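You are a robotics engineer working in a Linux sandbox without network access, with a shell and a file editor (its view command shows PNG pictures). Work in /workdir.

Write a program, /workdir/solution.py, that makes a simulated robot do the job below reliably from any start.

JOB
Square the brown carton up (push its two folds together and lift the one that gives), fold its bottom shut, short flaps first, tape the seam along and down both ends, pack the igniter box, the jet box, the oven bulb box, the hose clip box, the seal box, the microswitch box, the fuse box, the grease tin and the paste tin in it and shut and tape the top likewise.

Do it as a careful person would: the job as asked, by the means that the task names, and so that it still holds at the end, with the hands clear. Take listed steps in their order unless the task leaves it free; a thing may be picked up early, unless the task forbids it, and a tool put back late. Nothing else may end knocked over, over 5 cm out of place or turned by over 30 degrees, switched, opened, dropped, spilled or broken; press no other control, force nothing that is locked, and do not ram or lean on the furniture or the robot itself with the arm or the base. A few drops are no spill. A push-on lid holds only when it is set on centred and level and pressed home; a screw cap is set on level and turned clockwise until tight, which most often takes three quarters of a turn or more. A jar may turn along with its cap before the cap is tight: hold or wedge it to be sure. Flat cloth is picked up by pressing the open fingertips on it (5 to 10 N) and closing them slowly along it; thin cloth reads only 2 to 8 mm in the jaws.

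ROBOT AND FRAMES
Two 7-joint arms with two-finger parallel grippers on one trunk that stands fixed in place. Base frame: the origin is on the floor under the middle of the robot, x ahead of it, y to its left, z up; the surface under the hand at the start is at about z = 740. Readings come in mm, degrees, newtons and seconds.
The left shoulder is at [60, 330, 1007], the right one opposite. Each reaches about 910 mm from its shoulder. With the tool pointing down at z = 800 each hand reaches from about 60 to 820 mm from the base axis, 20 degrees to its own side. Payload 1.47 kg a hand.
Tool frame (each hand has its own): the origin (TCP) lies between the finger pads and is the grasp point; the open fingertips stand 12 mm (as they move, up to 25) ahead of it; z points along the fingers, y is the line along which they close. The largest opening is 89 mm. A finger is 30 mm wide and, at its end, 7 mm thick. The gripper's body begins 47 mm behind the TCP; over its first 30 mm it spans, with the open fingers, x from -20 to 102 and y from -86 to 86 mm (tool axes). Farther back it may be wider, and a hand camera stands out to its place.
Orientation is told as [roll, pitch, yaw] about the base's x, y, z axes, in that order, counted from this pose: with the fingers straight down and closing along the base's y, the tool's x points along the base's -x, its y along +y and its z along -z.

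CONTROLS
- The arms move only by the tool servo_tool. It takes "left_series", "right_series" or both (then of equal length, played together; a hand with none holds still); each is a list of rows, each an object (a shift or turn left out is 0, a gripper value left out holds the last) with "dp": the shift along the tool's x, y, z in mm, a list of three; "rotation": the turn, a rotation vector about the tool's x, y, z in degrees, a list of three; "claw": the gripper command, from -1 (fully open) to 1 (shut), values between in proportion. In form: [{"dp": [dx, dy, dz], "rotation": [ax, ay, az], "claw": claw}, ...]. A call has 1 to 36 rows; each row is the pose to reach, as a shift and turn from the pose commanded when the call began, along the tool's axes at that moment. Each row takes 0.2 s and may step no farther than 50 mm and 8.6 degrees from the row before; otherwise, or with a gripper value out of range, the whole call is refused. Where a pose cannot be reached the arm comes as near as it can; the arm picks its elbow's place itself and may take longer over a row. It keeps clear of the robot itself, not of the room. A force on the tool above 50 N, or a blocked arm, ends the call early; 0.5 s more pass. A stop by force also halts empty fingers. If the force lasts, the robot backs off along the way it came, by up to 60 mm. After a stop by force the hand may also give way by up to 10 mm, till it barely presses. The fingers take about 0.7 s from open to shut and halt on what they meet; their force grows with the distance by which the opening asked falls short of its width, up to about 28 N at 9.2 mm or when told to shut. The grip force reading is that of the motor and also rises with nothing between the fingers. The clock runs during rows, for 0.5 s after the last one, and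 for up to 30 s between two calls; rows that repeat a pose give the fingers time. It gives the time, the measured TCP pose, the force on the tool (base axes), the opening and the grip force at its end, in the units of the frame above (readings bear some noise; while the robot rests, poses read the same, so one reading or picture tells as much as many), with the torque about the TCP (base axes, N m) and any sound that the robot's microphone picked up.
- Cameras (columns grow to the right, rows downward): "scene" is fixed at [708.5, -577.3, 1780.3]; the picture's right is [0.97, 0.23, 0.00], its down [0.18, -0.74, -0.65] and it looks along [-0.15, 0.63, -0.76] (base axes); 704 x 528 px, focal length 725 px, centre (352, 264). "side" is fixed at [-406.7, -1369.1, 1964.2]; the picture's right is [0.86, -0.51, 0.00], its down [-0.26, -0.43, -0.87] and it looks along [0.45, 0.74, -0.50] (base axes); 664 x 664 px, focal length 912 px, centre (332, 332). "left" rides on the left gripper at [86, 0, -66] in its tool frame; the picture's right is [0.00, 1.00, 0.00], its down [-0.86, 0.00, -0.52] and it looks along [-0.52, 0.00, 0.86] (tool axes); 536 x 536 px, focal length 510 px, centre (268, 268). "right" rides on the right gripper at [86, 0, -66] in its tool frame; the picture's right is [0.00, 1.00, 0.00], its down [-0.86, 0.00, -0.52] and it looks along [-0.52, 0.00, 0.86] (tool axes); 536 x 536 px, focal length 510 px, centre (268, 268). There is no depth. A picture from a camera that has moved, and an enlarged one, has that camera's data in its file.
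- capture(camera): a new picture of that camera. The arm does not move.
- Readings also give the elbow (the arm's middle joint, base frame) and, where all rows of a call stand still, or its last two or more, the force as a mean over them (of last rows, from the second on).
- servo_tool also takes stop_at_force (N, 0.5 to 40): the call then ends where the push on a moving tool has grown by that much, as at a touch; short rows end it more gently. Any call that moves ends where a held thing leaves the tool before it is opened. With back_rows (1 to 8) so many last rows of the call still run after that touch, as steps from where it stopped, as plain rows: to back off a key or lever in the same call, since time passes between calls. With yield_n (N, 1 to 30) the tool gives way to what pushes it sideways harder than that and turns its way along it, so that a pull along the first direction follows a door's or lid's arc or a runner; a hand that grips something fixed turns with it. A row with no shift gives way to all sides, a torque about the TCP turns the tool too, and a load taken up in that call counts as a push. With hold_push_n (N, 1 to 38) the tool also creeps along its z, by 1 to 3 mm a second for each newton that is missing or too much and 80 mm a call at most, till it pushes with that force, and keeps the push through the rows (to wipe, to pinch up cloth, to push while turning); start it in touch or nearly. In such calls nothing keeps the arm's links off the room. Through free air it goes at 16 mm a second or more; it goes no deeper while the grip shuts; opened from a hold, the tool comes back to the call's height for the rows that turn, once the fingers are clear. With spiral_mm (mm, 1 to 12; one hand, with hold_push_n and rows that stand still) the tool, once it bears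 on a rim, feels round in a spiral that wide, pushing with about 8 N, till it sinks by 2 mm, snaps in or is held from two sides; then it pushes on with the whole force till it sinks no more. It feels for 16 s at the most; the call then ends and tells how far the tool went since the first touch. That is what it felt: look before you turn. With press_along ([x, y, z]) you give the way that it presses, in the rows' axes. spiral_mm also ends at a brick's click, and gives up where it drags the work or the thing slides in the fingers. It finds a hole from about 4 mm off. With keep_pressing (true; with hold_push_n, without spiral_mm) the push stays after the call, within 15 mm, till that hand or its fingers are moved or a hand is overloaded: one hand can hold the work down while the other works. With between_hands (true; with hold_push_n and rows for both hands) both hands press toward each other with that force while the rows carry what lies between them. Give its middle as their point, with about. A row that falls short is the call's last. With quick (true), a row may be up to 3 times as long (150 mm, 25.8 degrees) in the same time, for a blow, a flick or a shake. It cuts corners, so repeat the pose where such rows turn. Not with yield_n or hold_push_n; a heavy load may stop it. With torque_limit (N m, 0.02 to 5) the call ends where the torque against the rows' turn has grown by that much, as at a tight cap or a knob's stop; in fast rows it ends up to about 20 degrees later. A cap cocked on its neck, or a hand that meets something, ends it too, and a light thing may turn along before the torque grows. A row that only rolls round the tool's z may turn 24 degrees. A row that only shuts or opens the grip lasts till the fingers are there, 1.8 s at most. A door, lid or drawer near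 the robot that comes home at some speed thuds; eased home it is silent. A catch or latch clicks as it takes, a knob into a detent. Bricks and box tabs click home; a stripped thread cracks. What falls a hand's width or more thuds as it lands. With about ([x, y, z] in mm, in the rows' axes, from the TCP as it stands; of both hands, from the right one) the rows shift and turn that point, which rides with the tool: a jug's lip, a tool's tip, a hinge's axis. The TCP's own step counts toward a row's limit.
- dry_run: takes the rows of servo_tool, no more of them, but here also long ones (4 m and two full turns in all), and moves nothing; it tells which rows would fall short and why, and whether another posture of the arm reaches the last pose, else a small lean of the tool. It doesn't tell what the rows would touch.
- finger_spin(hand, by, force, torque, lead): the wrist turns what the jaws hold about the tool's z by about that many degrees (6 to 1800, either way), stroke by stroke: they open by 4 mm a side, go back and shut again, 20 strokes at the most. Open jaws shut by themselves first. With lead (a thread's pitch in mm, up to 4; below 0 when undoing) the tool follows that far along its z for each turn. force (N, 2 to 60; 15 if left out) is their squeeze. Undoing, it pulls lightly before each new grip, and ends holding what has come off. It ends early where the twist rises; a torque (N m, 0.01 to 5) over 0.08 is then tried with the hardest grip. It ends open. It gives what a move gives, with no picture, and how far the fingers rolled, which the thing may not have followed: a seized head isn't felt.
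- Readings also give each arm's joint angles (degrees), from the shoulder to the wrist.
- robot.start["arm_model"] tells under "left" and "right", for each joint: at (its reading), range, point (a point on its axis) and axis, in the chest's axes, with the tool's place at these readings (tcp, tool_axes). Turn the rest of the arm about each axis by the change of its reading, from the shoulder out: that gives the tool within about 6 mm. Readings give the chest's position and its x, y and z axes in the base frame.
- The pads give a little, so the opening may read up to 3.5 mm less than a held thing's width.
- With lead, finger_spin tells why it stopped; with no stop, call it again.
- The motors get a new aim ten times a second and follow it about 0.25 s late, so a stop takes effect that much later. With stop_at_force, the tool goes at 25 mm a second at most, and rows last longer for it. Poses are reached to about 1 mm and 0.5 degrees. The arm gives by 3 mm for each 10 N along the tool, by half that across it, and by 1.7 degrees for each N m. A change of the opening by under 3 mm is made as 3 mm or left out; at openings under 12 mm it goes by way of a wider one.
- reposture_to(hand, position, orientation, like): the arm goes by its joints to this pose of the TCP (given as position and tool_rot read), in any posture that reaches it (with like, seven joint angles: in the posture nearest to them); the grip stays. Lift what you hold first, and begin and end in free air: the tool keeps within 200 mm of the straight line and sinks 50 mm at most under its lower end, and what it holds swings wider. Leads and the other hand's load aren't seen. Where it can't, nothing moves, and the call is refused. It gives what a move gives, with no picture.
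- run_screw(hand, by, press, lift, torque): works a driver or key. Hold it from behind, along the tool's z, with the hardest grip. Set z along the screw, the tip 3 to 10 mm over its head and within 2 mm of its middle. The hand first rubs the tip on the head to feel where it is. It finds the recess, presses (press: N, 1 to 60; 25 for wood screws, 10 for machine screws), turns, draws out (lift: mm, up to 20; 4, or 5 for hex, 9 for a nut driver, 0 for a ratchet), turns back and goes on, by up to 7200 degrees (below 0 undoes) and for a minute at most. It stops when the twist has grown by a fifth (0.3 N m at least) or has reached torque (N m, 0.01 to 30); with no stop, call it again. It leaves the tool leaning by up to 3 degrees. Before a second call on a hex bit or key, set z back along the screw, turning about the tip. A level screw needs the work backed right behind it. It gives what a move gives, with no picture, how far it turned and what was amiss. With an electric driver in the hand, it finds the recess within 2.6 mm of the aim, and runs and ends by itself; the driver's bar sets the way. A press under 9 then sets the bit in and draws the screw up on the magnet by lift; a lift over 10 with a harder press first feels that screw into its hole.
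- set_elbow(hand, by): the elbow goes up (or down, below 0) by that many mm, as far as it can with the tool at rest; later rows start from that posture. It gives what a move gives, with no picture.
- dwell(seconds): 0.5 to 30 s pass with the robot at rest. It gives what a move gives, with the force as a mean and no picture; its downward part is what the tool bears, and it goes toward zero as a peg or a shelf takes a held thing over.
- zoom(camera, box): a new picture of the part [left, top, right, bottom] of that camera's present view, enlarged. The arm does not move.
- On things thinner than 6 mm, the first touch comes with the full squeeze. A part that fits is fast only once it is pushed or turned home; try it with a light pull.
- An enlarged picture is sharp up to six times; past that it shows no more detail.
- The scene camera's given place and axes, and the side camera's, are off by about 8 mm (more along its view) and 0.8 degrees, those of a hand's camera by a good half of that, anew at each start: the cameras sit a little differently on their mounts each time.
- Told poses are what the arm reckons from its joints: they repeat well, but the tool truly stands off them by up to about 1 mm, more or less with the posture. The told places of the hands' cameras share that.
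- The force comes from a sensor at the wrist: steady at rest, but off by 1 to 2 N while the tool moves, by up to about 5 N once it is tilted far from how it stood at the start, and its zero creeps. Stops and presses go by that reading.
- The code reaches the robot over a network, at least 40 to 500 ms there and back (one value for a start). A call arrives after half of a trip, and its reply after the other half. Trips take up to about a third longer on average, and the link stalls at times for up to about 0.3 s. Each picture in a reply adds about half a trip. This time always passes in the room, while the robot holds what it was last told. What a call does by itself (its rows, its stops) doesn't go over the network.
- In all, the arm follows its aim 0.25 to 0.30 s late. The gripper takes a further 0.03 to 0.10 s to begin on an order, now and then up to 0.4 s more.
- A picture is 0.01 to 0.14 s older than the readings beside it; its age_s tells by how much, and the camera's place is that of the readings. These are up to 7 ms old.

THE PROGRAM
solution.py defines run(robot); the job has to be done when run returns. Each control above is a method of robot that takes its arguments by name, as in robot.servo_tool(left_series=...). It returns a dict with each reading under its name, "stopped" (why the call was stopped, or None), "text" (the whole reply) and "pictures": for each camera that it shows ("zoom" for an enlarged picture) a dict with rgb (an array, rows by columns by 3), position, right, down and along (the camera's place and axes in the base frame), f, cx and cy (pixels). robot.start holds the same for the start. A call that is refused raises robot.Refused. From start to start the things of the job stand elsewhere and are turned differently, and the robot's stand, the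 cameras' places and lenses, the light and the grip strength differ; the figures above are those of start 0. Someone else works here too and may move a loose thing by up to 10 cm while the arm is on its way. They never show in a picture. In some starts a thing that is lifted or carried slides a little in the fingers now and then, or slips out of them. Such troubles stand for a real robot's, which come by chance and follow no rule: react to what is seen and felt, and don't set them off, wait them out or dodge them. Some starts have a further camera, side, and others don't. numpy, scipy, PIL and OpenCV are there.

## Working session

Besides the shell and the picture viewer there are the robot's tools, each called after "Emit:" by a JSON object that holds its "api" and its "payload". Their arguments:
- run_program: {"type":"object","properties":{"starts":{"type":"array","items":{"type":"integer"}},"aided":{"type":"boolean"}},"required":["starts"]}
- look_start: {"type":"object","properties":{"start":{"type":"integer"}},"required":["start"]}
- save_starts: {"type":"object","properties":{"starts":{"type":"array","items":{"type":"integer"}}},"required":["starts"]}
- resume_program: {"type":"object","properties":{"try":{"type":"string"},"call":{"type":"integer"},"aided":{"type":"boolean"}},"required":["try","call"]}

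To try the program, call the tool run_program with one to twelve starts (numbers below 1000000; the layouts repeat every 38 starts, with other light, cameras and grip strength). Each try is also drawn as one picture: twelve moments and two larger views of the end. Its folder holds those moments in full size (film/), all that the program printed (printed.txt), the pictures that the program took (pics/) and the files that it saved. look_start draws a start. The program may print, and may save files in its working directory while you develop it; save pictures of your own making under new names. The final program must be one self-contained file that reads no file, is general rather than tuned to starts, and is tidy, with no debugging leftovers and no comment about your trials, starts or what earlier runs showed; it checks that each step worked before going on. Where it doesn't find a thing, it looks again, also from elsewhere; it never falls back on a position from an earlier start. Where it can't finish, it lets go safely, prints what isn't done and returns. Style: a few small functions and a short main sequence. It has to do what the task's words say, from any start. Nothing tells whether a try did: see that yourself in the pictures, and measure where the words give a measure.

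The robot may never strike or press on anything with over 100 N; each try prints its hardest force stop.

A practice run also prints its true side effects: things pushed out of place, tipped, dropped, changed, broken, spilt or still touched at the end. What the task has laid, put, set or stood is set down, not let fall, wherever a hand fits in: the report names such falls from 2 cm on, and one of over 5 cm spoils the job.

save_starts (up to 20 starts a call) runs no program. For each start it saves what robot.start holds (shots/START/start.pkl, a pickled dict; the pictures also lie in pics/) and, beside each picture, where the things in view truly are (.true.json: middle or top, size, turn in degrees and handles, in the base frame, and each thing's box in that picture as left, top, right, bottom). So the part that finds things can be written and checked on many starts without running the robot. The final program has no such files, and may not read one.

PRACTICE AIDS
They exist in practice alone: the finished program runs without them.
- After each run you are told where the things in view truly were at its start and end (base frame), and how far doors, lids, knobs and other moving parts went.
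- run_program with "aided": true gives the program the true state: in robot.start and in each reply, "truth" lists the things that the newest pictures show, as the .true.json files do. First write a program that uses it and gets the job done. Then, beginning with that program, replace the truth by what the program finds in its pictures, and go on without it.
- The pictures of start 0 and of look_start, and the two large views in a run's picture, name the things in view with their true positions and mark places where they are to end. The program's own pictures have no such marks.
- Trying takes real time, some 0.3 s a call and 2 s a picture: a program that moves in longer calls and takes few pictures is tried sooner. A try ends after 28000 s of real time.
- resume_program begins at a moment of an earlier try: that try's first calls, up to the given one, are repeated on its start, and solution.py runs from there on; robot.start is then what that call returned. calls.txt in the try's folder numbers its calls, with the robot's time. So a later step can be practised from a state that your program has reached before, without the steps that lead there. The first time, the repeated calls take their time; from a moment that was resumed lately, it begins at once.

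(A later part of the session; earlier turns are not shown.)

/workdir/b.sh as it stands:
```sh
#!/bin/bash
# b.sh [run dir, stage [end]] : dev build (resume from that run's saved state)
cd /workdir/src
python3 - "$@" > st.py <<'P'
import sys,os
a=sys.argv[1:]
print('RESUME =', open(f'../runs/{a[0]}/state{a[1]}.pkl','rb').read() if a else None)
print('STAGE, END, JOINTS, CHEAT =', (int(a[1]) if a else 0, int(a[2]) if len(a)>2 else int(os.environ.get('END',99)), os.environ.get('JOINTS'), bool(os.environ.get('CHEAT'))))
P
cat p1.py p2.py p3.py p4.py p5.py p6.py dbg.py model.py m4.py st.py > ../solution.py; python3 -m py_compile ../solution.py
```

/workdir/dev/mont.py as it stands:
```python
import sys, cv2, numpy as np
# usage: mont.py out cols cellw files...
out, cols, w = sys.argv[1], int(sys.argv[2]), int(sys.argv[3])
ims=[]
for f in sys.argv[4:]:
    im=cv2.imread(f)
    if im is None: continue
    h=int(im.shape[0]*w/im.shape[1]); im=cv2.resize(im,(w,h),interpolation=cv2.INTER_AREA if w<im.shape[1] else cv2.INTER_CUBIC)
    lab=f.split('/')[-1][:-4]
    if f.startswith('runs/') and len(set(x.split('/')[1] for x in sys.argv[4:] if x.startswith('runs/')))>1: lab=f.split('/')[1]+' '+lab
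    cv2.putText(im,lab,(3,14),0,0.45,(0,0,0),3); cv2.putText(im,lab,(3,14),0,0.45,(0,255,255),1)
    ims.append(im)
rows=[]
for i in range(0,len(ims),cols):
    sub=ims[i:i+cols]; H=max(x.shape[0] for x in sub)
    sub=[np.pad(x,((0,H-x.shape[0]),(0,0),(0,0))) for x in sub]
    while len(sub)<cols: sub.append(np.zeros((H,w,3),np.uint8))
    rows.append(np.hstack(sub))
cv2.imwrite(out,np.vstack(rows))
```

```bash
cd /workdir && cat src/p5.py src/p6.py src/m4.py src/dbg.py
```

```text
# ---------------------------------------------------------------- packing

TRANSIT = TABLE + 250


class Piece:
    """An item as it lies: its width, length and height, its place, and the height on which it stands."""

    def __init__(self, name, size, place, floor=0):
        self.name, self.size, self.place, self.floor = name, size, vec(*place), floor
        self.round = "tin" in name and size == ITEMS[name].size
        self.rolling = "tin" in name and not self.round
        self.grip_height = size[2] - (26 if self.rolling else 14)

    def moved(self, place, floor=0):
        return Piece(self.name, self.size, place, floor)

    def lies(self):
        """The item standing, on its side and on its end."""
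        width, length, height = ITEMS[self.name].size
        sizes = [(width, length, height), (height, length, width), (height, width, length)]
        return [Piece(self.name, size, self.place, self.floor) for size in dict.fromkeys(sizes)]

    def shape(self):
        width, length, height = self.size
        if self.round:
            prisms = [drum(0, width / 2, 21), drum(23 * Z, width / 2, height - 23)]
        elif self.rolling:
            prisms = [drum(-width / 2 * Z, length / 2, width)[..., ::-1] + height / 2 * Z]
        else:
            prisms = [slab(vec(-width / 2, -length / 2, 0), width * X, length * Y, height * Z)]
        return [prism + self.floor * Z for prism in prisms]

    def solid(self):
        """The item as an obstacle: x, y, yaw, half sides, height and the radius by which it is rounded."""
        width, length, height = self.size
        radius = width / 2 * self.round
        return (*self.place, width / 2 - radius, length / 2 - radius, self.floor + height, radius)


def block(xs, ys, zs, spacing):
    spans = [np.linspace(*span, int(np.ptp(span) / spacing) + 2) for span in (xs, ys, zs)]
    return np.stack(np.meshgrid(*spans), -1).reshape(-1, 3)


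@functools.lru_cache
def hand_points(width):
    """Points all through a hand that is opened to width, in its tool frame."""
    half, end, knuckle = width / 2, tip(width), np.interp(width, [0, 44, 58, 89], [51, 71, 76, 86])
    finger = np.r_[block((-15, 15), (half, half + 7), (end - 9, end), 8),
                   block((-15, 15), (half, half + 13), (end - 40, end - 9), 8),
                   block((-15, 15), (half, knuckle), (-75, -45), 40)]
    return np.r_[finger, finger * (1, -1, 1), block((-38, 38), (-51, 51), (-330, -85), 40),
                 block((-58, 0), (-25, 25), (-125, -85), 60), block((0, 110), (-20, 20), (-103, -68), 40)]


def gaps(points, obstacles):
    """How far each point stays from the nearest obstacle."""
    x, y, yaw, half_x, half_y, height, radius = np.array(obstacles).T[..., None]
    dx, dy = points[:, 0] - x, points[:, 1] - y
    u, v = abs(dx * cos(yaw) + dy * sin(yaw)) - half_x, abs(dy * cos(yaw) - dx * sin(yaw)) - half_y
    aside = np.hypot(u.clip(0), v.clip(0)) + np.maximum(u, v).clip(None, 0) - radius
    return np.maximum(aside, points[:, 2] - TABLE - height).min(0)


class Grasp:
    """The left hand round an item, with its camera turned by side from the item's width, and leaning toward it."""

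    def __init__(self, piece, side, lean=0, play=13):
        self.side, self.lean, self.play = side, lean, play
        self.size = piece.size[side % 180 == 0]
        self.direct = lean == 0 and self.size == piece.size[1]
        camera = heading(piece.place[2] + side)
        self.pose = placed(put((piece.grip_height + abs(lean) / 8) * Z, piece.place),
                           axes(camera * sin(lean) - Z * cos(lean), camera), tip(self.size) * Z)

    def on(self, piece):
        return Grasp(piece, self.side, self.lean, self.play)

    def room(self, obstacles):
        """How far the hand stays from all obstacles, up to 10 mm; far below 0 where the arm cannot take the pose."""
        twisted, outward = swing_twist("left", self.pose)
        distance = np.linalg.norm((self.pose[0] - SHOULDER["left"])[:2])
        straight_wrist = self.pose[1][:, 2] @ heading(outward) > sin(distance / 9 - 35)
        if stretch("left", shifted(self.pose, 40 * Z)) > REACH or abs(twisted[6] - outward) > 140 or straight_wrist:
            return -1000
        return min(10, gaps(self.pose[0] + hand_points(self.size + self.play) @ self.pose[1].T, obstacles).min())


def best_grasp(piece, obstacles):
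    """The roomiest grasp, by preference one that is upright and on the item's length, as the carton needs it."""
    grasps = [Grasp(piece, side, lean, play) for side in range(0, 360, 30 if piece.round else 90)
              for lean in range(-24, 45, 4) for play in (13, 8)]
    return max(grasps, key=lambda g: min(g.room(obstacles), 6) + 3 * g.direct + g.play / 2.5 - abs(g.lean) / 20)


def free_place(piece, grasp, obstacles, ground):
    """Where an item held in an awkward grasp can be set down and taken anew; ground outlines safe table."""
    spots = block((300, 800), (-100, 600), (TABLE, TABLE), 20)[::2]
    spots = spots[[cv2.pointPolygonTest(ground, spot[:2], True) > 12 for spot in spots]]
    best = -np.inf, piece
    for spot in spots[np.argsort(-gaps(spots, obstacles))][:120]:
        for yaw in range(0, 360, 30):
            there = piece.moved((*spot[:2], yaw))
            room = min(grasp.on(there).room(obstacles), max(Grasp(there, side).room(obstacles) for side in (0, 180)),
                       gaps(spot[None], obstacles)[0] - 36)
            if room >= 10:
                return there
            best = max(best, (room, there), key=lambda pair: pair[0])
    say("poor free place", best[0])  #D
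    return best[1]


def slot_pose(box, piece, a, c, floor):
    """The left hand's pose that stands an item in the carton, tilted so that the hand clears the rim."""
    camera, length = -box.c if c > 20 else box.c, piece.size[1]
    roll, pitch = 0.28 * a, 9 * (abs(c) < 20 and floor < 20)
    rotation = turned(box.c, -roll) @ axes(camera * sin(pitch) - Z * cos(pitch), camera)
    return placed(box.at(a, c, floor + length / 2 * sin(abs(roll)) + pitch / 3), rotation, (tip(length) + piece.grip_height) * Z)


def free_slot(box, piece, packed):
    """The item in its slot, and the hand's pose there. Where something lies in the slot, another is chosen."""
    (width, length, height), own = piece.size, ITEMS[piece.name].slot
    solids = [(*box.place, LONG, WIDE, 2 * CARD, 0)] + [other.solid() for other in packed]
    sole, best = block((-length / 2, length / 2), (-width / 2, width / 2), (0, 0), 6), (np.inf,)
    for a, c in [own, *itertools.product(range(-48, 49, 6), (-47, -40, -33, -12, -6, 0, 6, 12, 33, 40, 47))]:
        points = put(sole + (a, c, 0), box.place)
        heights = np.max([solid[5] * (gaps(points, [solid]) < 1) for solid in solids], 0)
        floor = heights.max()
        firm = cv2.pointPolygonTest(cv2.convexHull(np.float32(sole[heights > floor - 5, :2])), (0, 0), True)
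        under_flap = np.hypot(LONG / 2 - abs(a) - length / 2, max(0, HIGH - floor - height)) - FLAP
        pose = slot_pose(box, piece, a, c, floor)
        room = gaps(pose[0] + hand_points(length) @ pose[1].T, solids).min()
        cost = (np.hypot(a - own[0], c - own[1]) / 10 + floor / 5 + 4 * max(0, 5 - firm) + 4 * max(0, -under_flap)
                + 2 * max(0, -room) + 10 * max(0, floor + height - 90))
        if (a, c) == own: say("  slot", piece.name, round(floor), "firm %.0f flap %.0f room %.0f" % (firm, under_flap, room))  #D
        if cost < best[0] - 3:
            best = cost, piece.moved((*box.at(a, c, 0)[:2], box.place[2] + 90), floor), pose
            if (a, c) != own: say("  other slot", a, c, round(floor), round(cost))  #D
    return best[1:]


def carry(bot, grasp, stations, opening):
    """Takes an item, carries it through the stations and sets it down at the last; tells whether it got it."""
    bot.move(dict(left=shifted(grasp.pose, 32 * Z)), step=20, widths=dict(left=grasp.size + grasp.play))
    bot.move(dict(left=grasp.pose), step=5, stop_at_force=6)
    if not bot.last["stopped"]:
        bot.grip("left", grasp.size - 5)
    log(bot, f"picked {bot.opening('left')} {bot.last['left_grasp_force']}")  #D
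    if abs(bot.opening("left") - grasp.size) > 2.5:
        bot.grip("left", grasp.size + grasp.play)
        return False
    bot.carrying, goal = "left", stations[-1]["left"]
    bot.move(dict(left=shifted(grasp.pose, 40 * Z)), step=12)
    bot.move(*stations[:-1], dict(left=shifted(goal, 45 * Z)), step=22)
    bot.move(dict(left=shifted(goal, -4 * Z)), step=5, stop_at_force=3)
    log(bot, f"  down {bot.pose('left')[0][2] - goal[0][2]:.0f} {bot.opening('left')}")  #D
    bot.carrying = None
    bot.grip("left", opening)
    bot.move(dict(left=shifted(goal, 45 * Z)), step=20)
    return True


def way_over(start, goal, obstacles):
    """The stations from one pose of the left hand to another: low over the table if nothing is in the way."""
    low = [dict(left=shifted(pose, 55 * Z)) for pose in (start, goal)]
    if all(gaps(p + hand_points(44) @ r.T - 25 * Z, obstacles).min() > 5 for p, r in route(low[0], low[1:], 30, 10)["left"]):
        return [*low, dict(left=goal)]
    return [above(dict(left=start), TRANSIT), above(dict(left=goal), TRANSIT), dict(left=goal)]


def find_item(view, guesses, reach, swing):
    """The best match among guessed pieces, as its score and the piece where it is. The first guess is favoured."""
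    found = []
    for guess in guesses:
        match = view.find(guess.shape(), ITEMS[guess.name].colour, guess.place, reach, swing * (not guess.round))
        found.append((match.score - 0.06 * bool(found), guess.moved(match.place, guess.floor)))
    best = max(found, key=lambda pair: pair[0])
    judge(best[1].name, Match(best[0], best[1].place), None if best[1].size == ITEMS[best[1].name].size else (0, best[1].size))  #D
    return best


def survey(bot, flat, names, pieces):
    """Looks over the table round the carton till each of the named items is among the pieces."""
    for distance, twist, lies in ((430, -70, 1), (400, -120, 3), (480, -25, 3)):
        for forward, leftward in ((-70, 300), (190, 300), (200, 90), (-40, 120)):
            if all(name in pieces for name in names):
                return
            guess = vec(flat.place[0] + forward, min(400, flat.place[1] + leftward), 0)
            view = watch(bot, "left", put(15 * Z, guess), distance, twist)
            found = [find_item(view, Piece(name, ITEMS[name].size, guess).lies()[:lies], 170, 90)
                     for name in names if name not in pieces]
            for score, piece in sorted(found, key=lambda pair: -pair[0]):
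                in_view = np.linalg.norm(view.project(put(15 * Z, piece.place)) - view.centre) < 225
                alone = all(np.hypot(*(piece.place - other.place)[:2]) > 30 for other in pieces.values())
                if score > SURE["item"] and in_view and alone:
                    pieces[piece.name] = piece
    if any(name not in pieces for name in names):
        raise Trouble("not found: " + ", ".join(name for name in names if name not in pieces))


def look_closer(bot, name, pieces):
    """Measures an item and its neighbours from above it; tells whether it lies as was thought."""
    view, before = bot.look("left"), pieces[name]
    for other in list(pieces.values()):
        if other is not before and np.hypot(*(other.place - before.place)[:2]) < 90:
            score, seen = find_item(view, [other], 6, 5)
            pieces[other.name] = seen if score > SURE["item"] else other
    score, pieces[name] = find_item(view, [before], 10, 10)
    if score > SURE["item"]:
        return True
    score, pieces[name] = find_item(view, before.lies(), 90, 90)
    if score < SURE["item"] - 0.1:
        pieces.clear()
        return False
    seen = pieces[name]
    return seen.size == before.size and np.hypot(*(seen.place - before.place)[:2]) < 8 and (
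        seen.round or abs(seen.place[2] - before.place[2]) < 8)


def find_inside(bot, box, piece):
    """The item where it has fallen into the carton, or None."""
    for twist in (-60, 110):
        rotation = turned(Z, bearing(box.at(0, 0, 0) - SHOULDER["left"]) + twist) @ axes(X * sin(20) - Z * cos(20), X)
        focus = LENS + 360 * SIGHT
        bot.fly(dict(left=eased("left", placed(box.at(0, 0, 30), rotation, focus), focus)), widths=dict(left=89))
        guesses = [lie for floor in (2 * CARD, 38) for lie in piece.moved(box.place, floor).lies()]
        score, seen = find_item(bot.look("left"), guesses, 100, 90)
        offset = put(0 * Z, seen.place) - box.at(0, 0, 0)
        if score > SURE["item"] - 0.15 and abs(offset @ box.a) < LONG / 2 and abs(offset @ box.c) < WIDE / 2:
            return seen


def surroundings(box, flat, pieces):
    """The outline of table that is known to be safe, and the obstacles other than items."""
    corners = [flat.at(a, c, 0)[:2] for a in (-126, 126) for c in (-185, 0)]
    ground = cv2.convexHull(np.float32(corners + [piece.place[:2] for piece in pieces.values()]))
    return ground, [(*box.place, HALF_LONG + 5, HALF_WIDE + 5, 182, 0),                         # the carton
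                    (*box.place, HALF_LONG + 5, 150, 150, 0),                                   # its spread flaps
                    (500, max(465, ground[..., 1].max() + 72) + 500, 0, 900, 500, 900, 0),      # what may stand on the left
                    (flat.place[0] + 810, 0, 0, 500, 900, 900, 0)]                              # and behind


def pack(bot, box, flat):
    """Packs all items. One that cannot be taken upright by its length is first moved to a free place."""
    pieces, packed = {}, []
    survey(bot, flat, ITEMS, pieces)
    ground, fixed = surroundings(box, flat, pieces)
    for _ in range(5 * len(ITEMS)):
        waiting = list(ITEMS)[len(packed):]
        if not waiting:
            watch(bot, "left", box.at(0, 0, 40), 330, -60); inside(box)  #D
            return
        survey(bot, flat, waiting, pieces)
        piece = pieces[waiting[0]]
        obstacles = fixed + [other.solid() for other in pieces.values() if other is not piece]
        grasp = best_grasp(piece, obstacles)
        say(piece.name, "side", grasp.side, "lean", grasp.lean, "play", grasp.play, "room %.0f" % grasp.room(obstacles))  #D
        if grasp.direct:
            there, goal = free_slot(box, piece, packed)
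        else:
            there = free_place(piece, grasp, obstacles, ground)
            goal = grasp.on(there).pose
        bot.fly(above(dict(left=grasp.pose), TRANSIT), dict(left=grasp.pose), *way_over(grasp.pose, goal, obstacles),
                widths=dict(left=grasp.size + grasp.play))
        bot.move(above(dict(left=grasp.pose), TABLE + 150))
        try:
            if look_closer(bot, piece.name, pieces):
                grasp = grasp.on(pieces[piece.name])
                if not carry(bot, grasp, way_over(grasp.pose, goal, obstacles), grasp.size + (5 if grasp.direct else grasp.play)):
                    pieces.clear()
                elif grasp.direct:
                    packed.append(there)
                    del pieces[piece.name]
                else:
                    pieces[piece.name] = there
        except Slipped:
            say("SLIPPED", piece.name, bot.pose("left")[0].round())  #D
            near = gaps(bot.pose("left")[0][None] * (1, 1, 0), fixed[:2])[0] < 30
            bot.lift("left", height=TRANSIT)
            pieces.clear()
            packed += filter(None, [near and find_inside(bot, box, piece)])
        bot.lift("left", height=TRANSIT)
    raise Trouble(f"the {waiting[0]} could not be packed")

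# ---------------------------------------------------------------- the job

def find_things(bot):
    """The flat carton, and the place of the tape gun."""
    bot.park("right")
    bot.lift("left")
    place = seek(bot, "left", "carton", carton_shape(FLAT), TAN, vec(550, 75, 180), 220, 60, 580)
    flat = find_carton(bot, Carton(place, FLAT))
    return flat, find_gun(bot, vec(flat.place[0], flat.place[1] - 280, 0))


def bench(flat):
    """Where to work: on the ground that the flat carton leaves free, and in good reach of both hands."""
    near = min(flat.at(a, c, 0)[0] for a in (-126, 126) for c in (-185, 185))
    return vec(max(near + 80, min(540, flat.place[0] + 30)), flat.place[1] - 45, 165)


def shut(bot, box, gun, side):
    yield f"fold the {side}'s short flaps"
    box = work(bot, box, box.with_flaps((89, box.form.upper[1])), fold_short_flaps)
    yield f"fold the {side}'s long flaps"
    box = work(bot, box, box.with_flaps(HALF_SHUT), fold_long_flaps)
    yield f"tape the {side}"
    return work(bot, box, box.with_flaps(SHUT), tape, gun)

def run(robot):
    import pickle
    bot = Bot(robot)
    S = {}
    if RESUME: S = pickle.loads(RESUME); bot.mounts = S['mounts']; S['box'], S['flat'] = Carton(S['box'][0], Form(*S['box'][1])), Carton(S['flat'], FLAT)
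    def find(): S['flat'], S['gun'] = find_things(bot); S['box'] = S['flat']
    def w(goal, step, *d): S['box'] = work(bot, S['box'], goal, step, *d)
    site = lambda: bench(S['flat'])
    shut = [lambda: w(S['box'].with_flaps((89, S['box'].form.upper[1])), fold_short_flaps), lambda: w(S['box'].with_flaps(HALF_SHUT), fold_long_flaps), lambda: w(S['box'].with_flaps(SHUT), tape, S['gun'])]
    def packing(): pack(bot, S['box'], S['flat']); S['box'] = find_carton(bot, S['box'])
    steps = [find, lambda: w(Carton(S['box'].place, Form('on end', OPEN, OPEN)), square_up), lambda: w(Carton(site(), Form('up', OPEN, OPEN)), tumble, 0, 20), *shut,
             lambda: w(Carton(site() - 34 * heading(165), Form('on end', SHUT, OPEN)), tumble, 0, 2), lambda: w(Carton(site(), Form('up', OPEN, SHUT)), tumble, 26, 20),
             lambda: w(S['box'].with_flaps(SPREAD), spread_long_flaps), packing, *shut]
    for k, step in enumerate(steps):
        if STAGE <= k <= END:
            say('== stage', k, 'at', bot.last['time_s'])
            if k: pickle.dump(dict(mounts=bot.mounts, box=(S['box'].place, tuple(S['box'].form)), flat=S['flat'].place, gun=S['gun']), open(f'state{k}.pkl', 'wb'))
            step()
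    bot.park(*HANDS)

def say(*a):
    with open('log.txt', 'a') as f: print(*a, file=f)

def T(r): return {t['name'].replace('brown carton ', ''): t for t in r['truth']}
def log(b, tag=''):
    r = b.last; t = T(r) if 'truth' in r else {}; c = t.get('brown carton')
    s = ' '.join(f"{k.replace('bottom','b').replace('top','t').replace(' flap','').replace(' ','_')}={v['now']:.0f}" for k, v in t.items() if 'now' in v and (abs(v['now'] - 90) > 2.5 if 'wall' in k else abs(v['now']) > 2 and abs(v['now'] - 90.3) > 1.5))
    for h in HANDS:
        e = b.pose(h)[0] - b.aim[h][0]; a = np.degrees(Rot.from_matrix(b.pose(h)[1] @ b.aim[h][1].T).magnitude())
        if np.linalg.norm(e) > 6 or a > 3: s += f' ERR-{h[0]}{np.round(e).astype(int).tolist()}/{a:.0f}'
    if r['left_elbow'][1] > 400 or r['right_elbow'][1] < -480: s += f" ELB{r['left_elbow']}{r['right_elbow']}"
    extra = [l[:330] for l in r['text'].split('\n') if not l.startswith(('time_s', 'left_', 'right_', 'chest', 'left joints', 'right joints'))]
    if JOINTS: s += ' J' + str([round(x) for x in r[JOINTS + '_joint angles']])
    f = lambda h: ','.join(f'{x:.0f}' for x in b.force(h))
    say(f"#{COUNT(b)} {tag} F {f('left')} | {f('right')} {s}", (*[round(x) for x in c['centre']], round(c['yaw']), round(c['tilt'])) if c else '', *extra)
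def COUNT(b): return round(b.last['time_s'])
JOINTS = None
def snap(b, point, r, cams=('side',)):
    for cam in cams:
        try: p = b.robot.capture(camera=cam)['pictures'][cam]
        except b.robot.Refused: continue
        d = point - p['position']; z = d @ p['along']; u, v, k = p['cx'] + p['f'] * (d @ p['right']) / z, p['cy'] + p['f'] * (d @ p['down']) / z, p['f'] * r / z
        b.robot.zoom(camera=cam, box=[int(max(0, u - k)), int(max(0, v - k)), int(u + k), int(v + k)])
def record(b, before, part):
    import pickle
    with open('rec.pkl', 'ab') as f:
        for h in part: pickle.dump((h, before[0][h + '_joint angles'], before[1][h], part[h], b.last[h + '_joint angles'], b.last[h + '_elbow'], b.last['stopped'], b.last['time_s']), f)

SEEN = {}
def keep(b, hand, reply):
    import pickle
    SEEN.clear(); SEEN.update(T(reply) if 'truth' in reply else {}); SEEN['n'] = keep.n = getattr(keep, 'n', 0) + 1
    p = dict(reply['pictures'][hand]); p['rgb'] = cv2.imencode('.png', p['rgb'])[1]
    with open('looks.pkl', 'ab') as f: pickle.dump(('look', keep.n, hand, p, b.mounts[hand].copy(), dict(SEEN), b.pose(hand), b.last['time_s']), f)
def true_place(name, like, form=None):
    if name == 'tape gun': name = 'red tape gun'
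    if name != 'carton':
        t = SEEN.get(name); return t and vec(*t['centre'][:2], like[2] if 'tin' in name else like[2] + wrap(t['yaw'] - like[2], 180))
    c, k = SEEN.get('brown carton'), SEEN.get('back wall')
    if not c: return None
    p = vec(*c['centre'])
    if p[2] < 750: return vec(*(p + 75 * heading(c['yaw']))[:2], like[2] + wrap(c['yaw'] - 90 - like[2], 180))
    if k: q = vec(*k['centre']); return vec(*((p + q) / 2)[:2], like[2] + wrap(bearing(q - p) - 90 - like[2], 180))
    yaw = like[2] + wrap(c['yaw'] - like[2], 90)
    return vec(*(p + 76.8 * heading(yaw + 90) * np.sign((vec(*like[:2], 0) - p) @ heading(yaw + 90)))[:2], yaw)
def judge(name, match, form=None):
    import pickle
    t = true_place(name, match.place, form); e = None if t is None else match.place - t
    with open('looks.pkl', 'ab') as f: pickle.dump(('fit', SEEN['n'], name, form and tuple(form), match.score, match.place, t), f)
    if name in ITEMS and not form and (match.score < 0.8 and (e is None or abs(e).max() > 20) or match.score > 0.95 and e is not None and abs(e).max() < 2.5): return
    say(f"   see {SEEN['n']} {name} {form[1:] if form else ''} {match.score:.2f}", match.place.round() if e is None else 'err %.1f %.1f %.1f' % tuple(e))
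def cheat(b, guess, match):
    t = true_place('carton', guess.place)
    return Carton(match.place if t is None or abs(match.place - t).max() < 6 else t, guess.form)
def inside(box):
    for k, t in SEEN.items():
        if k in ITEMS: d = vec(*t['centre']) - box.at(0, 0, 0); say('  in', k, np.round([d @ box.a, d @ box.c, d[2] - ITEMS[k].size[2] / 2]), ITEMS[k].slot, t.get('tilt'))
```

```bash
cd /workdir && cat dev/fake.py; cat dev/ed.py; cat dev/per.py; nproc
```

```text
"""Kinematic dry run of solution.py on all layouts, with the arm's least-norm IK."""
import sys, collections; sys.path.insert(0,'/workdir/dev')
from tools import *
from base import Arm
S={}; exec(open('/workdir/solution.py').read(),S)
SKIP=('play','move','grip','lift','press','<module>','unwind','park','servo_tool','track','reposture_to','fly','reposture','<listcomp>','watch','approach','<lambda>','seek')
def step(a,q,p,R):
    for it in range(12):
        pp,RR,pts,axs=a.fk(q); e=np.r_[(p-pp)/300,Rot.from_matrix(R@RR.T).as_rotvec()]
        if np.linalg.norm(e)<2e-3: break
        J=np.vstack([np.cross(axs,pp-pts).T/300,axs.T]); w=np.ones(7)
        for _ in range(3):
            Jw=J*w; dq=np.degrees(w*(Jw.T@np.linalg.solve(Jw@Jw.T+3e-4*np.eye(6),e)))
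            stuck=((q+dq<a.lim[:,0])|(q+dq>a.lim[:,1]))&(w==1)
            if not stuck.any(): break
            w[stuck]=0
        q=np.clip(q+dq*min(1,15/max(1e-9,np.abs(dq).max())),a.lim[:,0],a.lim[:,1])
    return q,pts,np.linalg.norm(e)*300
class Fake:
    class Refused(Exception): pass
    def __init__(s,i,t):
        s.i=i; s.t=t; s.start=dict(start(i)); s.state=dict(s.start); s.state.pop('pictures'); s.state.update(truth=[],stopped=None,text='heard: snap rip'); s.worst={}
        s.arm={h:Arm(s.start,h) for h in ('left','right')}; s.q={h:np.array(s.start[h+'_joint angles'],float) for h in s.arm}; s.w={h:89 for h in s.arm}
        s.pose={h:(np.array(s.state[h+'_position']),Rot.from_euler('xyz',s.state[h+'_tool_rot'],degrees=True).as_matrix()@S['DOWN']) for h in s.arm}
        s.items=[S['Piece'](n,S['ITEMS'][n].size,(*t[n]['centre'][:2],t[n]['yaw'])).solid() for n in S['ITEMS']]
        g=t['red tape gun']; G=S['turned']([0,0,1],g['yaw']); P=lambda x,y:(np.array(g['centre'])+G@[x,y,0])[:2]
        s.gun=[(*P(34.5,9.5),0,0,0,56,54.5),(*P(-94,-18.5),g['yaw'],60,11,45,0),(*P(115,-35),g['yaw'],40,28,58,0)]
        s.wall=max(465,max(x[1] for x in s.items)+72); s.count=collections.Counter(); s.prev=None
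    def dwell(s,**k): return dict(s.state)
    def set_elbow(s,hand,by):
        a=s.arm[hand]; q=s.q[hand]
        for _ in range(60):
            pp,RR,pts,axs=a.fk(q); n=np.linalg.svd(np.vstack([np.cross(axs,pp-pts).T/300,axs.T]))[2][-1]
            z=[a.fk(q+k*3*n)[2][3][2] for k in (-1,1)]; q2=q+3*n*(1 if z[1]>z[0] else -1)
            if max(z)<pts[3][2]+0.15 or (q2<a.lim[:,0]).any() or (q2>a.lim[:,1]).any(): break
            q=step(a,q2,*s.pose[hand])[0]
        s.q[hand]=q; s.report(hand); return dict(s.state)
    def reposture_to(s,hand,position,orientation,like):
        p,R=np.array(position),Rot.from_euler('xyz',orientation,degrees=True).as_matrix()@S['DOWN']
        x=s.worst.setdefault((s.who()[0]+'/fly',hand),collections.defaultdict(lambda:-1e9))
        for q in np.linspace(s.q[hand],like,6):
            pp,_,pts,_=s.arm[hand].fk(q)
            m=dict(wall=max(pts[3][1]+110,pp[1]+60)-s.wall if hand=='left' else -540-min(pts[3][1],pp[1]),low=1060-pp[2]-15)
            for a,v in m.items(): x[a]=max(x[a],v)
        s.q[hand]=np.array(like); s.pose[hand]=p,R; s.report(hand)
        if hand[0] in TRACE: SAID.append(f'J FLY {hand[0]} {np.round(like).astype(int).tolist()} e{np.round(pts[3]).astype(int).tolist()} p{np.round(p).astype(int).tolist()}')
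        return dict(s.state)
    def who(s):
        f=sys._getframe(1); fr=[]
        while f: fr.append((f.f_code.co_name,f.f_lineno)); f=f.f_back
        names=[n for n,l in fr]; w=[n for n in names if n not in SKIP][0]
        return w+(str(STAGE[0]) if w in ('tumble','find_carton','work') else ''),names
    def report(s,h):
        p,R=s.pose[h]; s.state[h+'_position']=p; s.state[h+'_tool_rot']=Rot.from_matrix(R@S['DOWN']).as_euler('xyz',degrees=True)
        s.state[h+'_joint angles']=list(s.q[h]); s.state[h+'_elbow']=list(s.arm[h].fk(s.q[h])[2][3]); s.state[h+'_grip_width']=s.w[h]+4 if h=='left' else 22
    def servo_tool(s,**k):
        who,names=s.who()
        busy=any(n in names for n in ('pack','take_gun','lay_gun','tape_seam','square_up'))
        for h in ('left','right'):
            rows=k.get(h+'_series')
            if not rows: continue
            p0,R0=pp,pR=s.pose[h]; x=s.worst.setdefault((who,h),collections.defaultdict(lambda:-1e9))
            for r in rows:
                p,R=p0+R0@r['dp'],R0@Rot.from_rotvec(r['rotation'],degrees=True).as_matrix()
                assert np.linalg.norm(p-pp)<=50 and np.degrees(Rot.from_matrix(R@pR.T).magnitude())<=8.6,(who,s.i)
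                if 'claw' in r: s.w[h]=round((1-r['claw'])*44.5)
                pp,pR=p,R; q0=s.q[h]; q,pts,err=step(s.arm[h],q0,p,R); s.q[h]=q
                m=dict(err=err,jump=np.abs(q-q0).max(),lim=-np.minimum(q-s.arm[h].lim[:,0],s.arm[h].lim[:,1]-q).min(),
                       wall=max(pts[3][1]+110,pts[5][1]+70,pts[6][1]+60)-s.wall if h=='left' else -540-pts[3:,1].min(),low=1100-pts[3][2])
                if not busy and p[2]<900: m['hit']=-S['gaps'](p+S['hand_points'](s.w[h])@R.T,s.items+s.gun).min()
                for a,v in m.items(): x[a]=max(x[a],v)
            s.pose[h]=p,R; s.report(h)
            if TRACE and (who,h)!=s.prev and h[0] in TRACE: SAID.append(f'J {who} {h[0]} {np.round(q).astype(int).tolist()} e{np.round(pts[3]).astype(int).tolist()} p{np.round(p).astype(int).tolist()} err {x["err"]:.0f}')
        return dict(s.state)
    def capture(s,**k): return dict(truth=[dict(v,name=n) for n,v in s.t.items() if n in S['ITEMS'] or 'gun' in n])
TRACE=''.join(a for a in sys.argv[1:] if a in ('l','r'))
for a in sys.argv[1:]:
    if '=' in a: exec(a,S)
SAID=[]
STAGE=[0]; NOW={}
def say(*a):
    if a[0]=='== stage': STAGE[0]=a[1]
    elif a[0]!='mount': SAID.append(f'{STAGE[0]} '+' '.join(map(str,a)))
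S['log']=S['record']=S['snap']=S['judge']=S['inside']=lambda *a:None; S['say']=say; S['Bot'].press=lambda *a:0.0; S['CHEAT']=False
S['open']=lambda *a:open('/dev/null','wb'); S['print']=say
class FV:
    def __init__(s,bot,hand): s.pose=bot.pose(hand)
    def find(s,shape,colour,guess,reach,swing): return S['Match'](1.2,NOW['gun'] if len(shape)==4 else NOW['flat'] if STAGE[0]==0 else guess)
    centre=0
    def project(s,P):
        d=(P-s.pose[0])@s.pose[1]-S['LENS']; return 510*np.array([d[1],d@[-.857,0,-.516]])/(d@S['SIGHT'])
def find_item(view,guesses,reach,swing):
    g=guesses[0]
    if reach<100: return 1.2,g
    t=NOW['t'][g.name]; p=np.r_[t['centre'][:2],t['yaw']]
    return 1.2*(abs(p-g.place)[:2].max()<reach),g.moved(p)
S['calibrate']=lambda *a:np.zeros(3)
S['Bot'].look=lambda bot,hand:FV(bot,hand); S['find_item']=find_item
def layout(i):
    t={}
    for j in (i,i+38,i+76): t={**truth(j),**t}
    return t
def one(i):
    t=layout(i); c=t.get('brown carton'); SAID.clear()
    if not c or any(n not in t for n in S['ITEMS']): return i,None,[]
    e=S['heading'](c['yaw']); m=np.array(c['centre'])+75*e
    g=t.setdefault('red tape gun',dict(centre=m+[10,-270,0],yaw=5))
    NOW.update(flat=np.r_[m[:2],c['yaw']+270],gun=np.r_[g['centre'][:2],g['yaw']],t=t)
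    f=Fake(i,t)
    try: S['run'](f)
    except S['Trouble'] as e: SAID.append('TROUBLE '+str(e))
    return i,{k:dict(v) for k,v in f.worst.items()},list(SAID)
if __name__=='__main__':
    W=collections.defaultdict(list); out=open('/workdir/v/fake.txt','w')
    for i,w,said in multiprocessing.Pool(2).imap(one,[int(a) for a in sys.argv[1:] if a.isdigit()] or range(38)):
        if w is None: print('skip',i,end=' '); continue
        for l in said: print(i,l,file=out)
        for k,x in w.items(): W[k].append((i,x))
    print(); LIM=dict(err=3,jump=25,lim=-4,wall=0,hit=-8,low=100)
    for k,l in W.items():
        s=''
        for a,lim in LIM.items():
            bad=sorted([(x[a],i) for i,x in l if x.get(a,-1e9)>lim],reverse=True)
            if bad: s+=f' {a}[{len(bad)}] '+','.join(f'{v:.0f}@{i}' for v,i in bad[:3])
        if s: print(k[0],k[1][0],s)
def sub(f, a, b, n=1):
    f='/workdir/src/'+f+'.py'; s=open(f).read(); assert s.count(a)==n, (f, a, s.count(a)); open(f,'w').write(s.replace(a,b))
def cut(f, a, b, new=''):
    f='/workdir/src/'+f+'.py'; s=open(f).read(); i=s.index(a); j=s.index(b,i) if b else len(s); open(f,'w').write(s[:i]+new+s[j:])
import sys, json, time; sys.path.insert(0,'/workdir/dev')
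import tools
exec(open('/workdir/src/p1.py').read()+open('/workdir/src/p2.py').read())
np.set_printoptions(precision=1,suppress=True,linewidth=200)
def draw(view, fits, crop=None, k=2):
    im=cv2.resize(view.rgb[:,:,::-1],None,fx=k,fy=k,interpolation=cv2.INTER_CUBIC)
    for shape,place in fits:
        r=max(np.linalg.norm(p[..., :2], axis=-1).max() for p in shape)
        for u,v in (view.project(put(view.trace(shape,place,r/25)[0],place))+0.5)*k-0.5: cv2.circle(im,(int(round(u)),int(round(v))),1,(0,255,0),-1)
    return im
def things(f): return {t['name']:t for t in json.load(open(f[:-4]+'.true.json'))['things']}
import pickle
def looks(run):
    L={}; f=open(f'/workdir/runs/{run}/looks.pkl','rb')
    while True:
        try: r=pickle.load(f)
        except EOFError: return L
        if r[0]=='look': p=dict(r[3]); L[r[1]]=dict(hand=r[2],pic=p,mount=r[4],truth=r[5],pose=r[6],time=r[7],fits=[])
        else: L[r[1]]['fits'].append(r[2:])
def view(l,mount=None): return View(dict(l['pic'],rgb=cv2.imdecode(l['pic']['rgb'],1)),l['mount'][:3].copy() if mount is None else mount)
def true_mount(L,hand='left'):
    """mount from items at their true places"""
    V=[]
    for l in L.values():
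        if l['hand']!=hand: continue
        v=None
        for name,form,score,place,t in l['fits']:
            if 'box' in name and t is not None and score>1.1 and abs(place-t).max()<9:
                v=v or view(l); V.append((v,v.snap(item_shape(name),place,2),t))
    r=least_squares(lambda m:np.concatenate([v.misses(p,t,m) for v,p,t in V]),np.zeros(6),loss='soft_l1',f_scale=.7)
    return r.x,np.abs(r.fun).mean(),len(V)
2
```

```bash
cd /workdir && ./b.sh && OMP_NUM_THREADS=1 python3 dev/fake.py 21 l | cut -c1-200; grep -n "^21 \(9\|J carry\|J pack\|J FLY\)" v/fake.txt | awk '/ 9 /{f=1} f' | cut -c1-150 | head -90
```

```text
tumble7 r  hit[1] 2@21
pack/fly l  wall[1] 41@21 low[1] 104@21
pack l  err[1] 177@21 lim[1] -0@21 wall[1] 52@21
carry l  err[1] 158@21 lim[1] -0@21 wall[1] 60@21
107:21 9 igniter box side 0 lean 12 play 13 room 7
108:21 J FLY l [12, 11, -9, 89, -7, 79, 39] e[168, 314, 1284] p[600, 319, 1054]
109:21 J FLY l [3, -14, -17, 126, -13, 76, 139] e[40, 347, 1304] p[409, 461, 990]
110:21 J pack l [3, -14, -17, 126, -13, 76, 139] e[40, 347, 1304] p[409, 461, 990] err 0
111:21 J pack l [3, -7, -19, 136, -13, 59, 140] e[75, 346, 1304] p[409, 461, 890] err 0
112:21 J carry l [3, 2, -19, 141, -12, 45, 140] e[122, 344, 1298] p[409, 461, 816] err 1
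113:21 J carry l [3, 7, -19, 142, -10, 40, 140] e[148, 343, 1291] p[409, 461, 784] err 1
114:21 J carry l [3, 7, -19, 142, -10, 40, 140] e[148, 343, 1291] p[409, 461, 784] err 1
115:21 J carry l [3, 1, -19, 141, -12, 47, 140] e[116, 344, 1299] p[409, 461, 824] err 1
116:21 J carry l [1, 21, 2, 118, -2, 29, 4] e[213, 327, 1262] p[622, 308, 829] err 1
117:21 J carry l [1, 27, 1, 119, -3, 23, 4] e[239, 326, 1245] p[622, 308, 780] err 1
118:21 J carry l [1, 27, 1, 119, -3, 23, 4] e[239, 326, 1245] p[622, 308, 780] err 1
119:21 J carry l [1, 21, 2, 118, -2, 29, 4] e[213, 327, 1262] p[622, 308, 829] err 1
120:21 J pack l [0, 8, 2, 107, -1, 53, 3] e[154, 327, 1289] p[622, 308, 990] err 0
121:21 9 igniter box side 0 lean 0 play 13 room 10
122:21 9   slot igniter box 7 firm 20 flap 4 room 21
123:21 J FLY l [2, 18, 0, 90, 0, 72, 2] e[202, 325, 1269] p[627, 308, 990]
124:21 J pack l [2, 18, 0, 90, 0, 72, 2] e[202, 325, 1269] p[627, 308, 990] err 0
125:21 J pack l [2, 23, 0, 100, 0, 57, 2] e[221, 324, 1257] p[627, 308, 890] err 0
126:21 J carry l [2, 29, 0, 104, 0, 47, 2] e[247, 323, 1238] p[627, 308, 815] err 1
127:21 J carry l [2, 32, 0, 105, 0, 43, 2] e[260, 322, 1227] p[627, 308, 783] err 1
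128:21 J carry l [2, 32, 0, 105, 0, 43, 2] e[260, 322, 1227] p[627, 308, 783] err 1
129:21 J carry l [2, 28, 0, 104, 0, 48, 2] e[244, 323, 1241] p[627, 308, 823] err 1
130:21 J carry l [8, 23, 17, 108, -6, 57, -77] e[218, 293, 1256] p[531, 126, 839] err 1
131:21 J carry l [8, 28, 16, 110, -8, 51, -76] e[239, 289, 1241] p[531, 126, 790] err 1
132:21 J carry l [8, 28, 16, 110, -8, 51, -76] e[239, 289, 1241] p[531, 126, 790] err 1
133:21 J carry l [8, 23, 17, 108, -6, 57, -77] e[218, 293, 1256] p[531, 126, 839] err 1
134:21 J pack l [7, 15, 18, 94, -3, 80, -79] e[179, 299, 1278] p[531, 126, 990] err 1
135:21 9 jet box side 0 lean 0 play 13 room 10
136:21 9   slot jet box 7 firm 18 flap 3 room 12
137:21 J FLY l [-7, -20, 0, 134, 0, 67, -21] e[7, 323, 1300] p[425, 378, 990]
138:21 J pack l [-7, -20, 0, 134, 0, 67, -21] e[7, 323, 1300] p[425, 378, 990] err 1
139:21 J pack l [-8, -13, 0, 145, 0, 49, -20] e[44, 328, 1304] p[425, 378, 890] err 1
140:21 J carry l [-8, -2, 0, 149, 0, 33, -20] e[101, 335, 1302] p[425, 378, 808] err 1
141:21 J carry l [-8, 4, 0, 150, 0, 26, -20] e[131, 339, 1296] p[425, 378, 776] err 1
142:21 J carry l [-8, 4, 0, 150, 0, 26, -20] e[131, 339, 1296] p[425, 378, 776] err 1
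143:21 J carry l [-8, -3, 0, 149, 0, 34, -20] e[95, 335, 1303] p[425, 378, 816] err 1
144:21 J carry l [10, 27, 24, 110, -24, 36, 124] e[230, 277, 1246] p[562, 21, 833] err 1
145:21 J carry l [13, 33, 20, 110, -29, 30, 128] e[251, 268, 1227] p[562, 21, 784] err 1
146:21 J carry l [13, 33, 20, 110, -29, 30, 128] e[251, 268, 1227] p[562, 21, 784] err 1
147:21 J carry l [10, 27, 24, 110, -24, 36, 124] e[230, 277, 1246] p[562, 21, 833] err 1
148:21 J pack l [7, 16, 29, 99, -14, 57, 116] e[179, 290, 1277] p[562, 21, 990] err 1
149:21 9 oven bulb box side 180 lean 0 play 13 room 10
150:21 9   slot oven bulb box 7 firm 17 flap 4 room 3
151:21 J FLY l [9, 10, 2, 103, -6, 62, 19] e[162, 312, 1286] p[596, 245, 980]
152:21 J FLY l [11, 5, -26, 108, 2, 68, -79] e[135, 338, 1295] p[544, 444, 990]
153:21 J pack l [11, 5, -26, 108, 2, 68, -79] e[135, 338, 1295] p[544, 444, 990] err 1
154:21 J pack l [11, 11, -25, 118, 6, 52, -82] e[166, 332, 1285] p[544, 444, 890] err 1
155:21 J carry l [9, 19, -23, 121, 11, 41, -85] e[204, 327, 1267] p[544, 444, 813] err 1
156:21 J carry l [8, 23, -22, 122, 14, 37, -87] e[222, 326, 1257] p[544, 444, 781] err 1
157:21 J carry l [8, 23, -22, 122, 14, 37, -87] e[222, 326, 1257] p[544, 444, 781] err 1
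158:21 J carry l [10, 18, -24, 121, 11, 42, -85] e[200, 328, 1270] p[544, 444, 821] err 1
159:21 J carry l [41, 25, -10, 102, 7, 62, 103] e[194, 225, 1252] p[504, 36, 859] err 1
160:21 J carry l [41, 26, -10, 103, 8, 59, 102] e[199, 220, 1246] p[504, 36, 837] err 1
161:21 J carry l [41, 31, -9, 104, 9, 53, 102] e[214, 208, 1231] p[504, 36, 788] err 1
162:21 J carry l [41, 31, -9, 104, 9, 53, 102] e[214, 208, 1231] p[504, 36, 788] err 1
163:21 J carry l [41, 27, -10, 103, 8, 59, 102] e[199, 220, 1246] p[504, 36, 837] err 1
164:21 J pack l [41, 19, -11, 88, 6, 82, 105] e[173, 244, 1268] p[504, 36, 990] err 1
165:21 9 hose clip box side 270 lean 28 play 13 room -24
166:21 J FLY l [11, 43, -38, 68, 49, 59, -55] e[292, 320, 1194] p[789, 441, 990]
167:21 J pack l [11, 43, -38, 68, 49, 59, -55] e[292, 320, 1194] p[789, 441, 990] err 1
168:21 J pack l [11, 48, -34, 75, 54, 49, -62] e[307, 313, 1173] p[789, 441, 890] err 1
169:21 J carry l [9, 53, -30, 77, 60, 42, -68] e[323, 315, 1145] p[789, 441, 814] err 1
170:21 J carry l [8, 57, -28, 76, 62, 40, -70] e[331, 317, 1130] p[789, 441, 782] err 1
171:21 J carry l [8, 57, -28, 76, 62, 40, -70] e[331, 317, 1130] p[789, 441, 782] err 1
172:21 J carry l [9, 53, -31, 77, 59, 43, -67] e[322, 314, 1148] p[789, 441, 822] err 1
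173:21 J carry l [106, 53, -103, 147, 30, 51, 67] e[47, 99, 1194] p[415, 395, 888] err 1
174:21 J carry l [99, 50, -90, 149, 35, 41, 68] e[75, 100, 1196] p[415, 395, 827] err 1
175:21 J carry l [91, 49, -77, 150, 40, 33, 69] e[107, 101, 1192] p[415, 395, 778] err 1
176:21 J carry l [91, 49, -77, 150, 40, 33, 69] e[107, 101, 1192] p[415, 395, 778] err 1
177:21 J carry l [100, 50, -90, 150, 35, 41, 69] e[75, 101, 1197] p[415, 395, 827] err 1
178:21 J pack l [109, 55, -119, 138, 22, 66, 63] e[29, 102, 1196] p[415, 395, 990] err 1
179:21 9 hose clip box side 180 lean 0 play 13 room 10
180:21 9   slot hose clip box 7 firm 21 flap 4 room 7
181:21 9 strain left 282 [ 103.  -32.  -90.  106.  147.  -76. -158.]
182:21 J FLY l [109, 55, -119, 138, 22, 38, 63] e[29, 102, 1196] p[511, 407, 1070]
183:21 J FLY l [109, 55, -119, 138, 22, 10, 63] e[29, 102, 1196] p[569, 381, 1178]
184:21 J FLY l [107, 26, -109, 127, 63, 10, -10] e[74, 207, 1278] p[636, 353, 1105]
185:21 J FLY l [105, -3, -100, 117, 105, 10, -84] e[116, 340, 1299] p[679, 302, 1085]
186:21 J FLY l [103, -32, -90, 106, 147, 10, -158] e[147, 469, 1255] p[709, 286, 1145]
187:21 J FLY l [103, -32, -90, 106, 147, -33, -158] e[147, 469, 1255] p[591, 334, 1005]
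188:21 J FLY l [103, -32, -90, 106, 147, -76, -158] e[147, 469, 1255] p[415, 406, 990]
189:21 J pack l [103, -32, -90, 106, 147, -76, -158] e[147, 469, 1255] p[415, 406, 990] err 1
190:21 J pack l [109, -35, -100, 117, 140, -63, -152] e[166, 480, 1241] p[415, 406, 890] err 1
191:21 J carry l [116, -39, -111, 122, 132, -53, -146] e[193, 487, 1222] p[415, 406, 812] err 1
192:21 J carry l [120, -41, -115, 123, 128, -50, -143] e[207, 488, 1212] p[415, 406, 780] err 1
193:21 J carry l [120, -41, -115, 123, 128, -50, -143] e[207, 488, 1212] p[415, 406, 780] err 1
194:21 J carry l [116, -39, -109, 122, 133, -54, -147] e[190, 486, 1224] p[415, 406, 820] err 1
195:21 J carry l [162, -89, -79, 110, 93, -93, -175] e[355, 370, 1020] p[514, 88, 838] err 158
196:21 J carry l [163, -77, -93, 112, 95, -78, -175] e[349, 365, 1071] p[514, 88, 789] err 158
```

```bash
cd /workdir && ls shots/21 shots/21/pics; python3 dev/mont.py v/a.png 2 700 shots/21/pics/*scene.png shots/11/pics/*scene.png
```

```text
shots/21:
pics
start.pkl

shots/21/pics:
000_left.json
000_left.png
000_left.true.json
000_right.json
000_right.png
000_right.true.json
000_scene.json
000_scene.png
000_scene.true.json
000_side.json
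000_side.png
000_side.true.json
```

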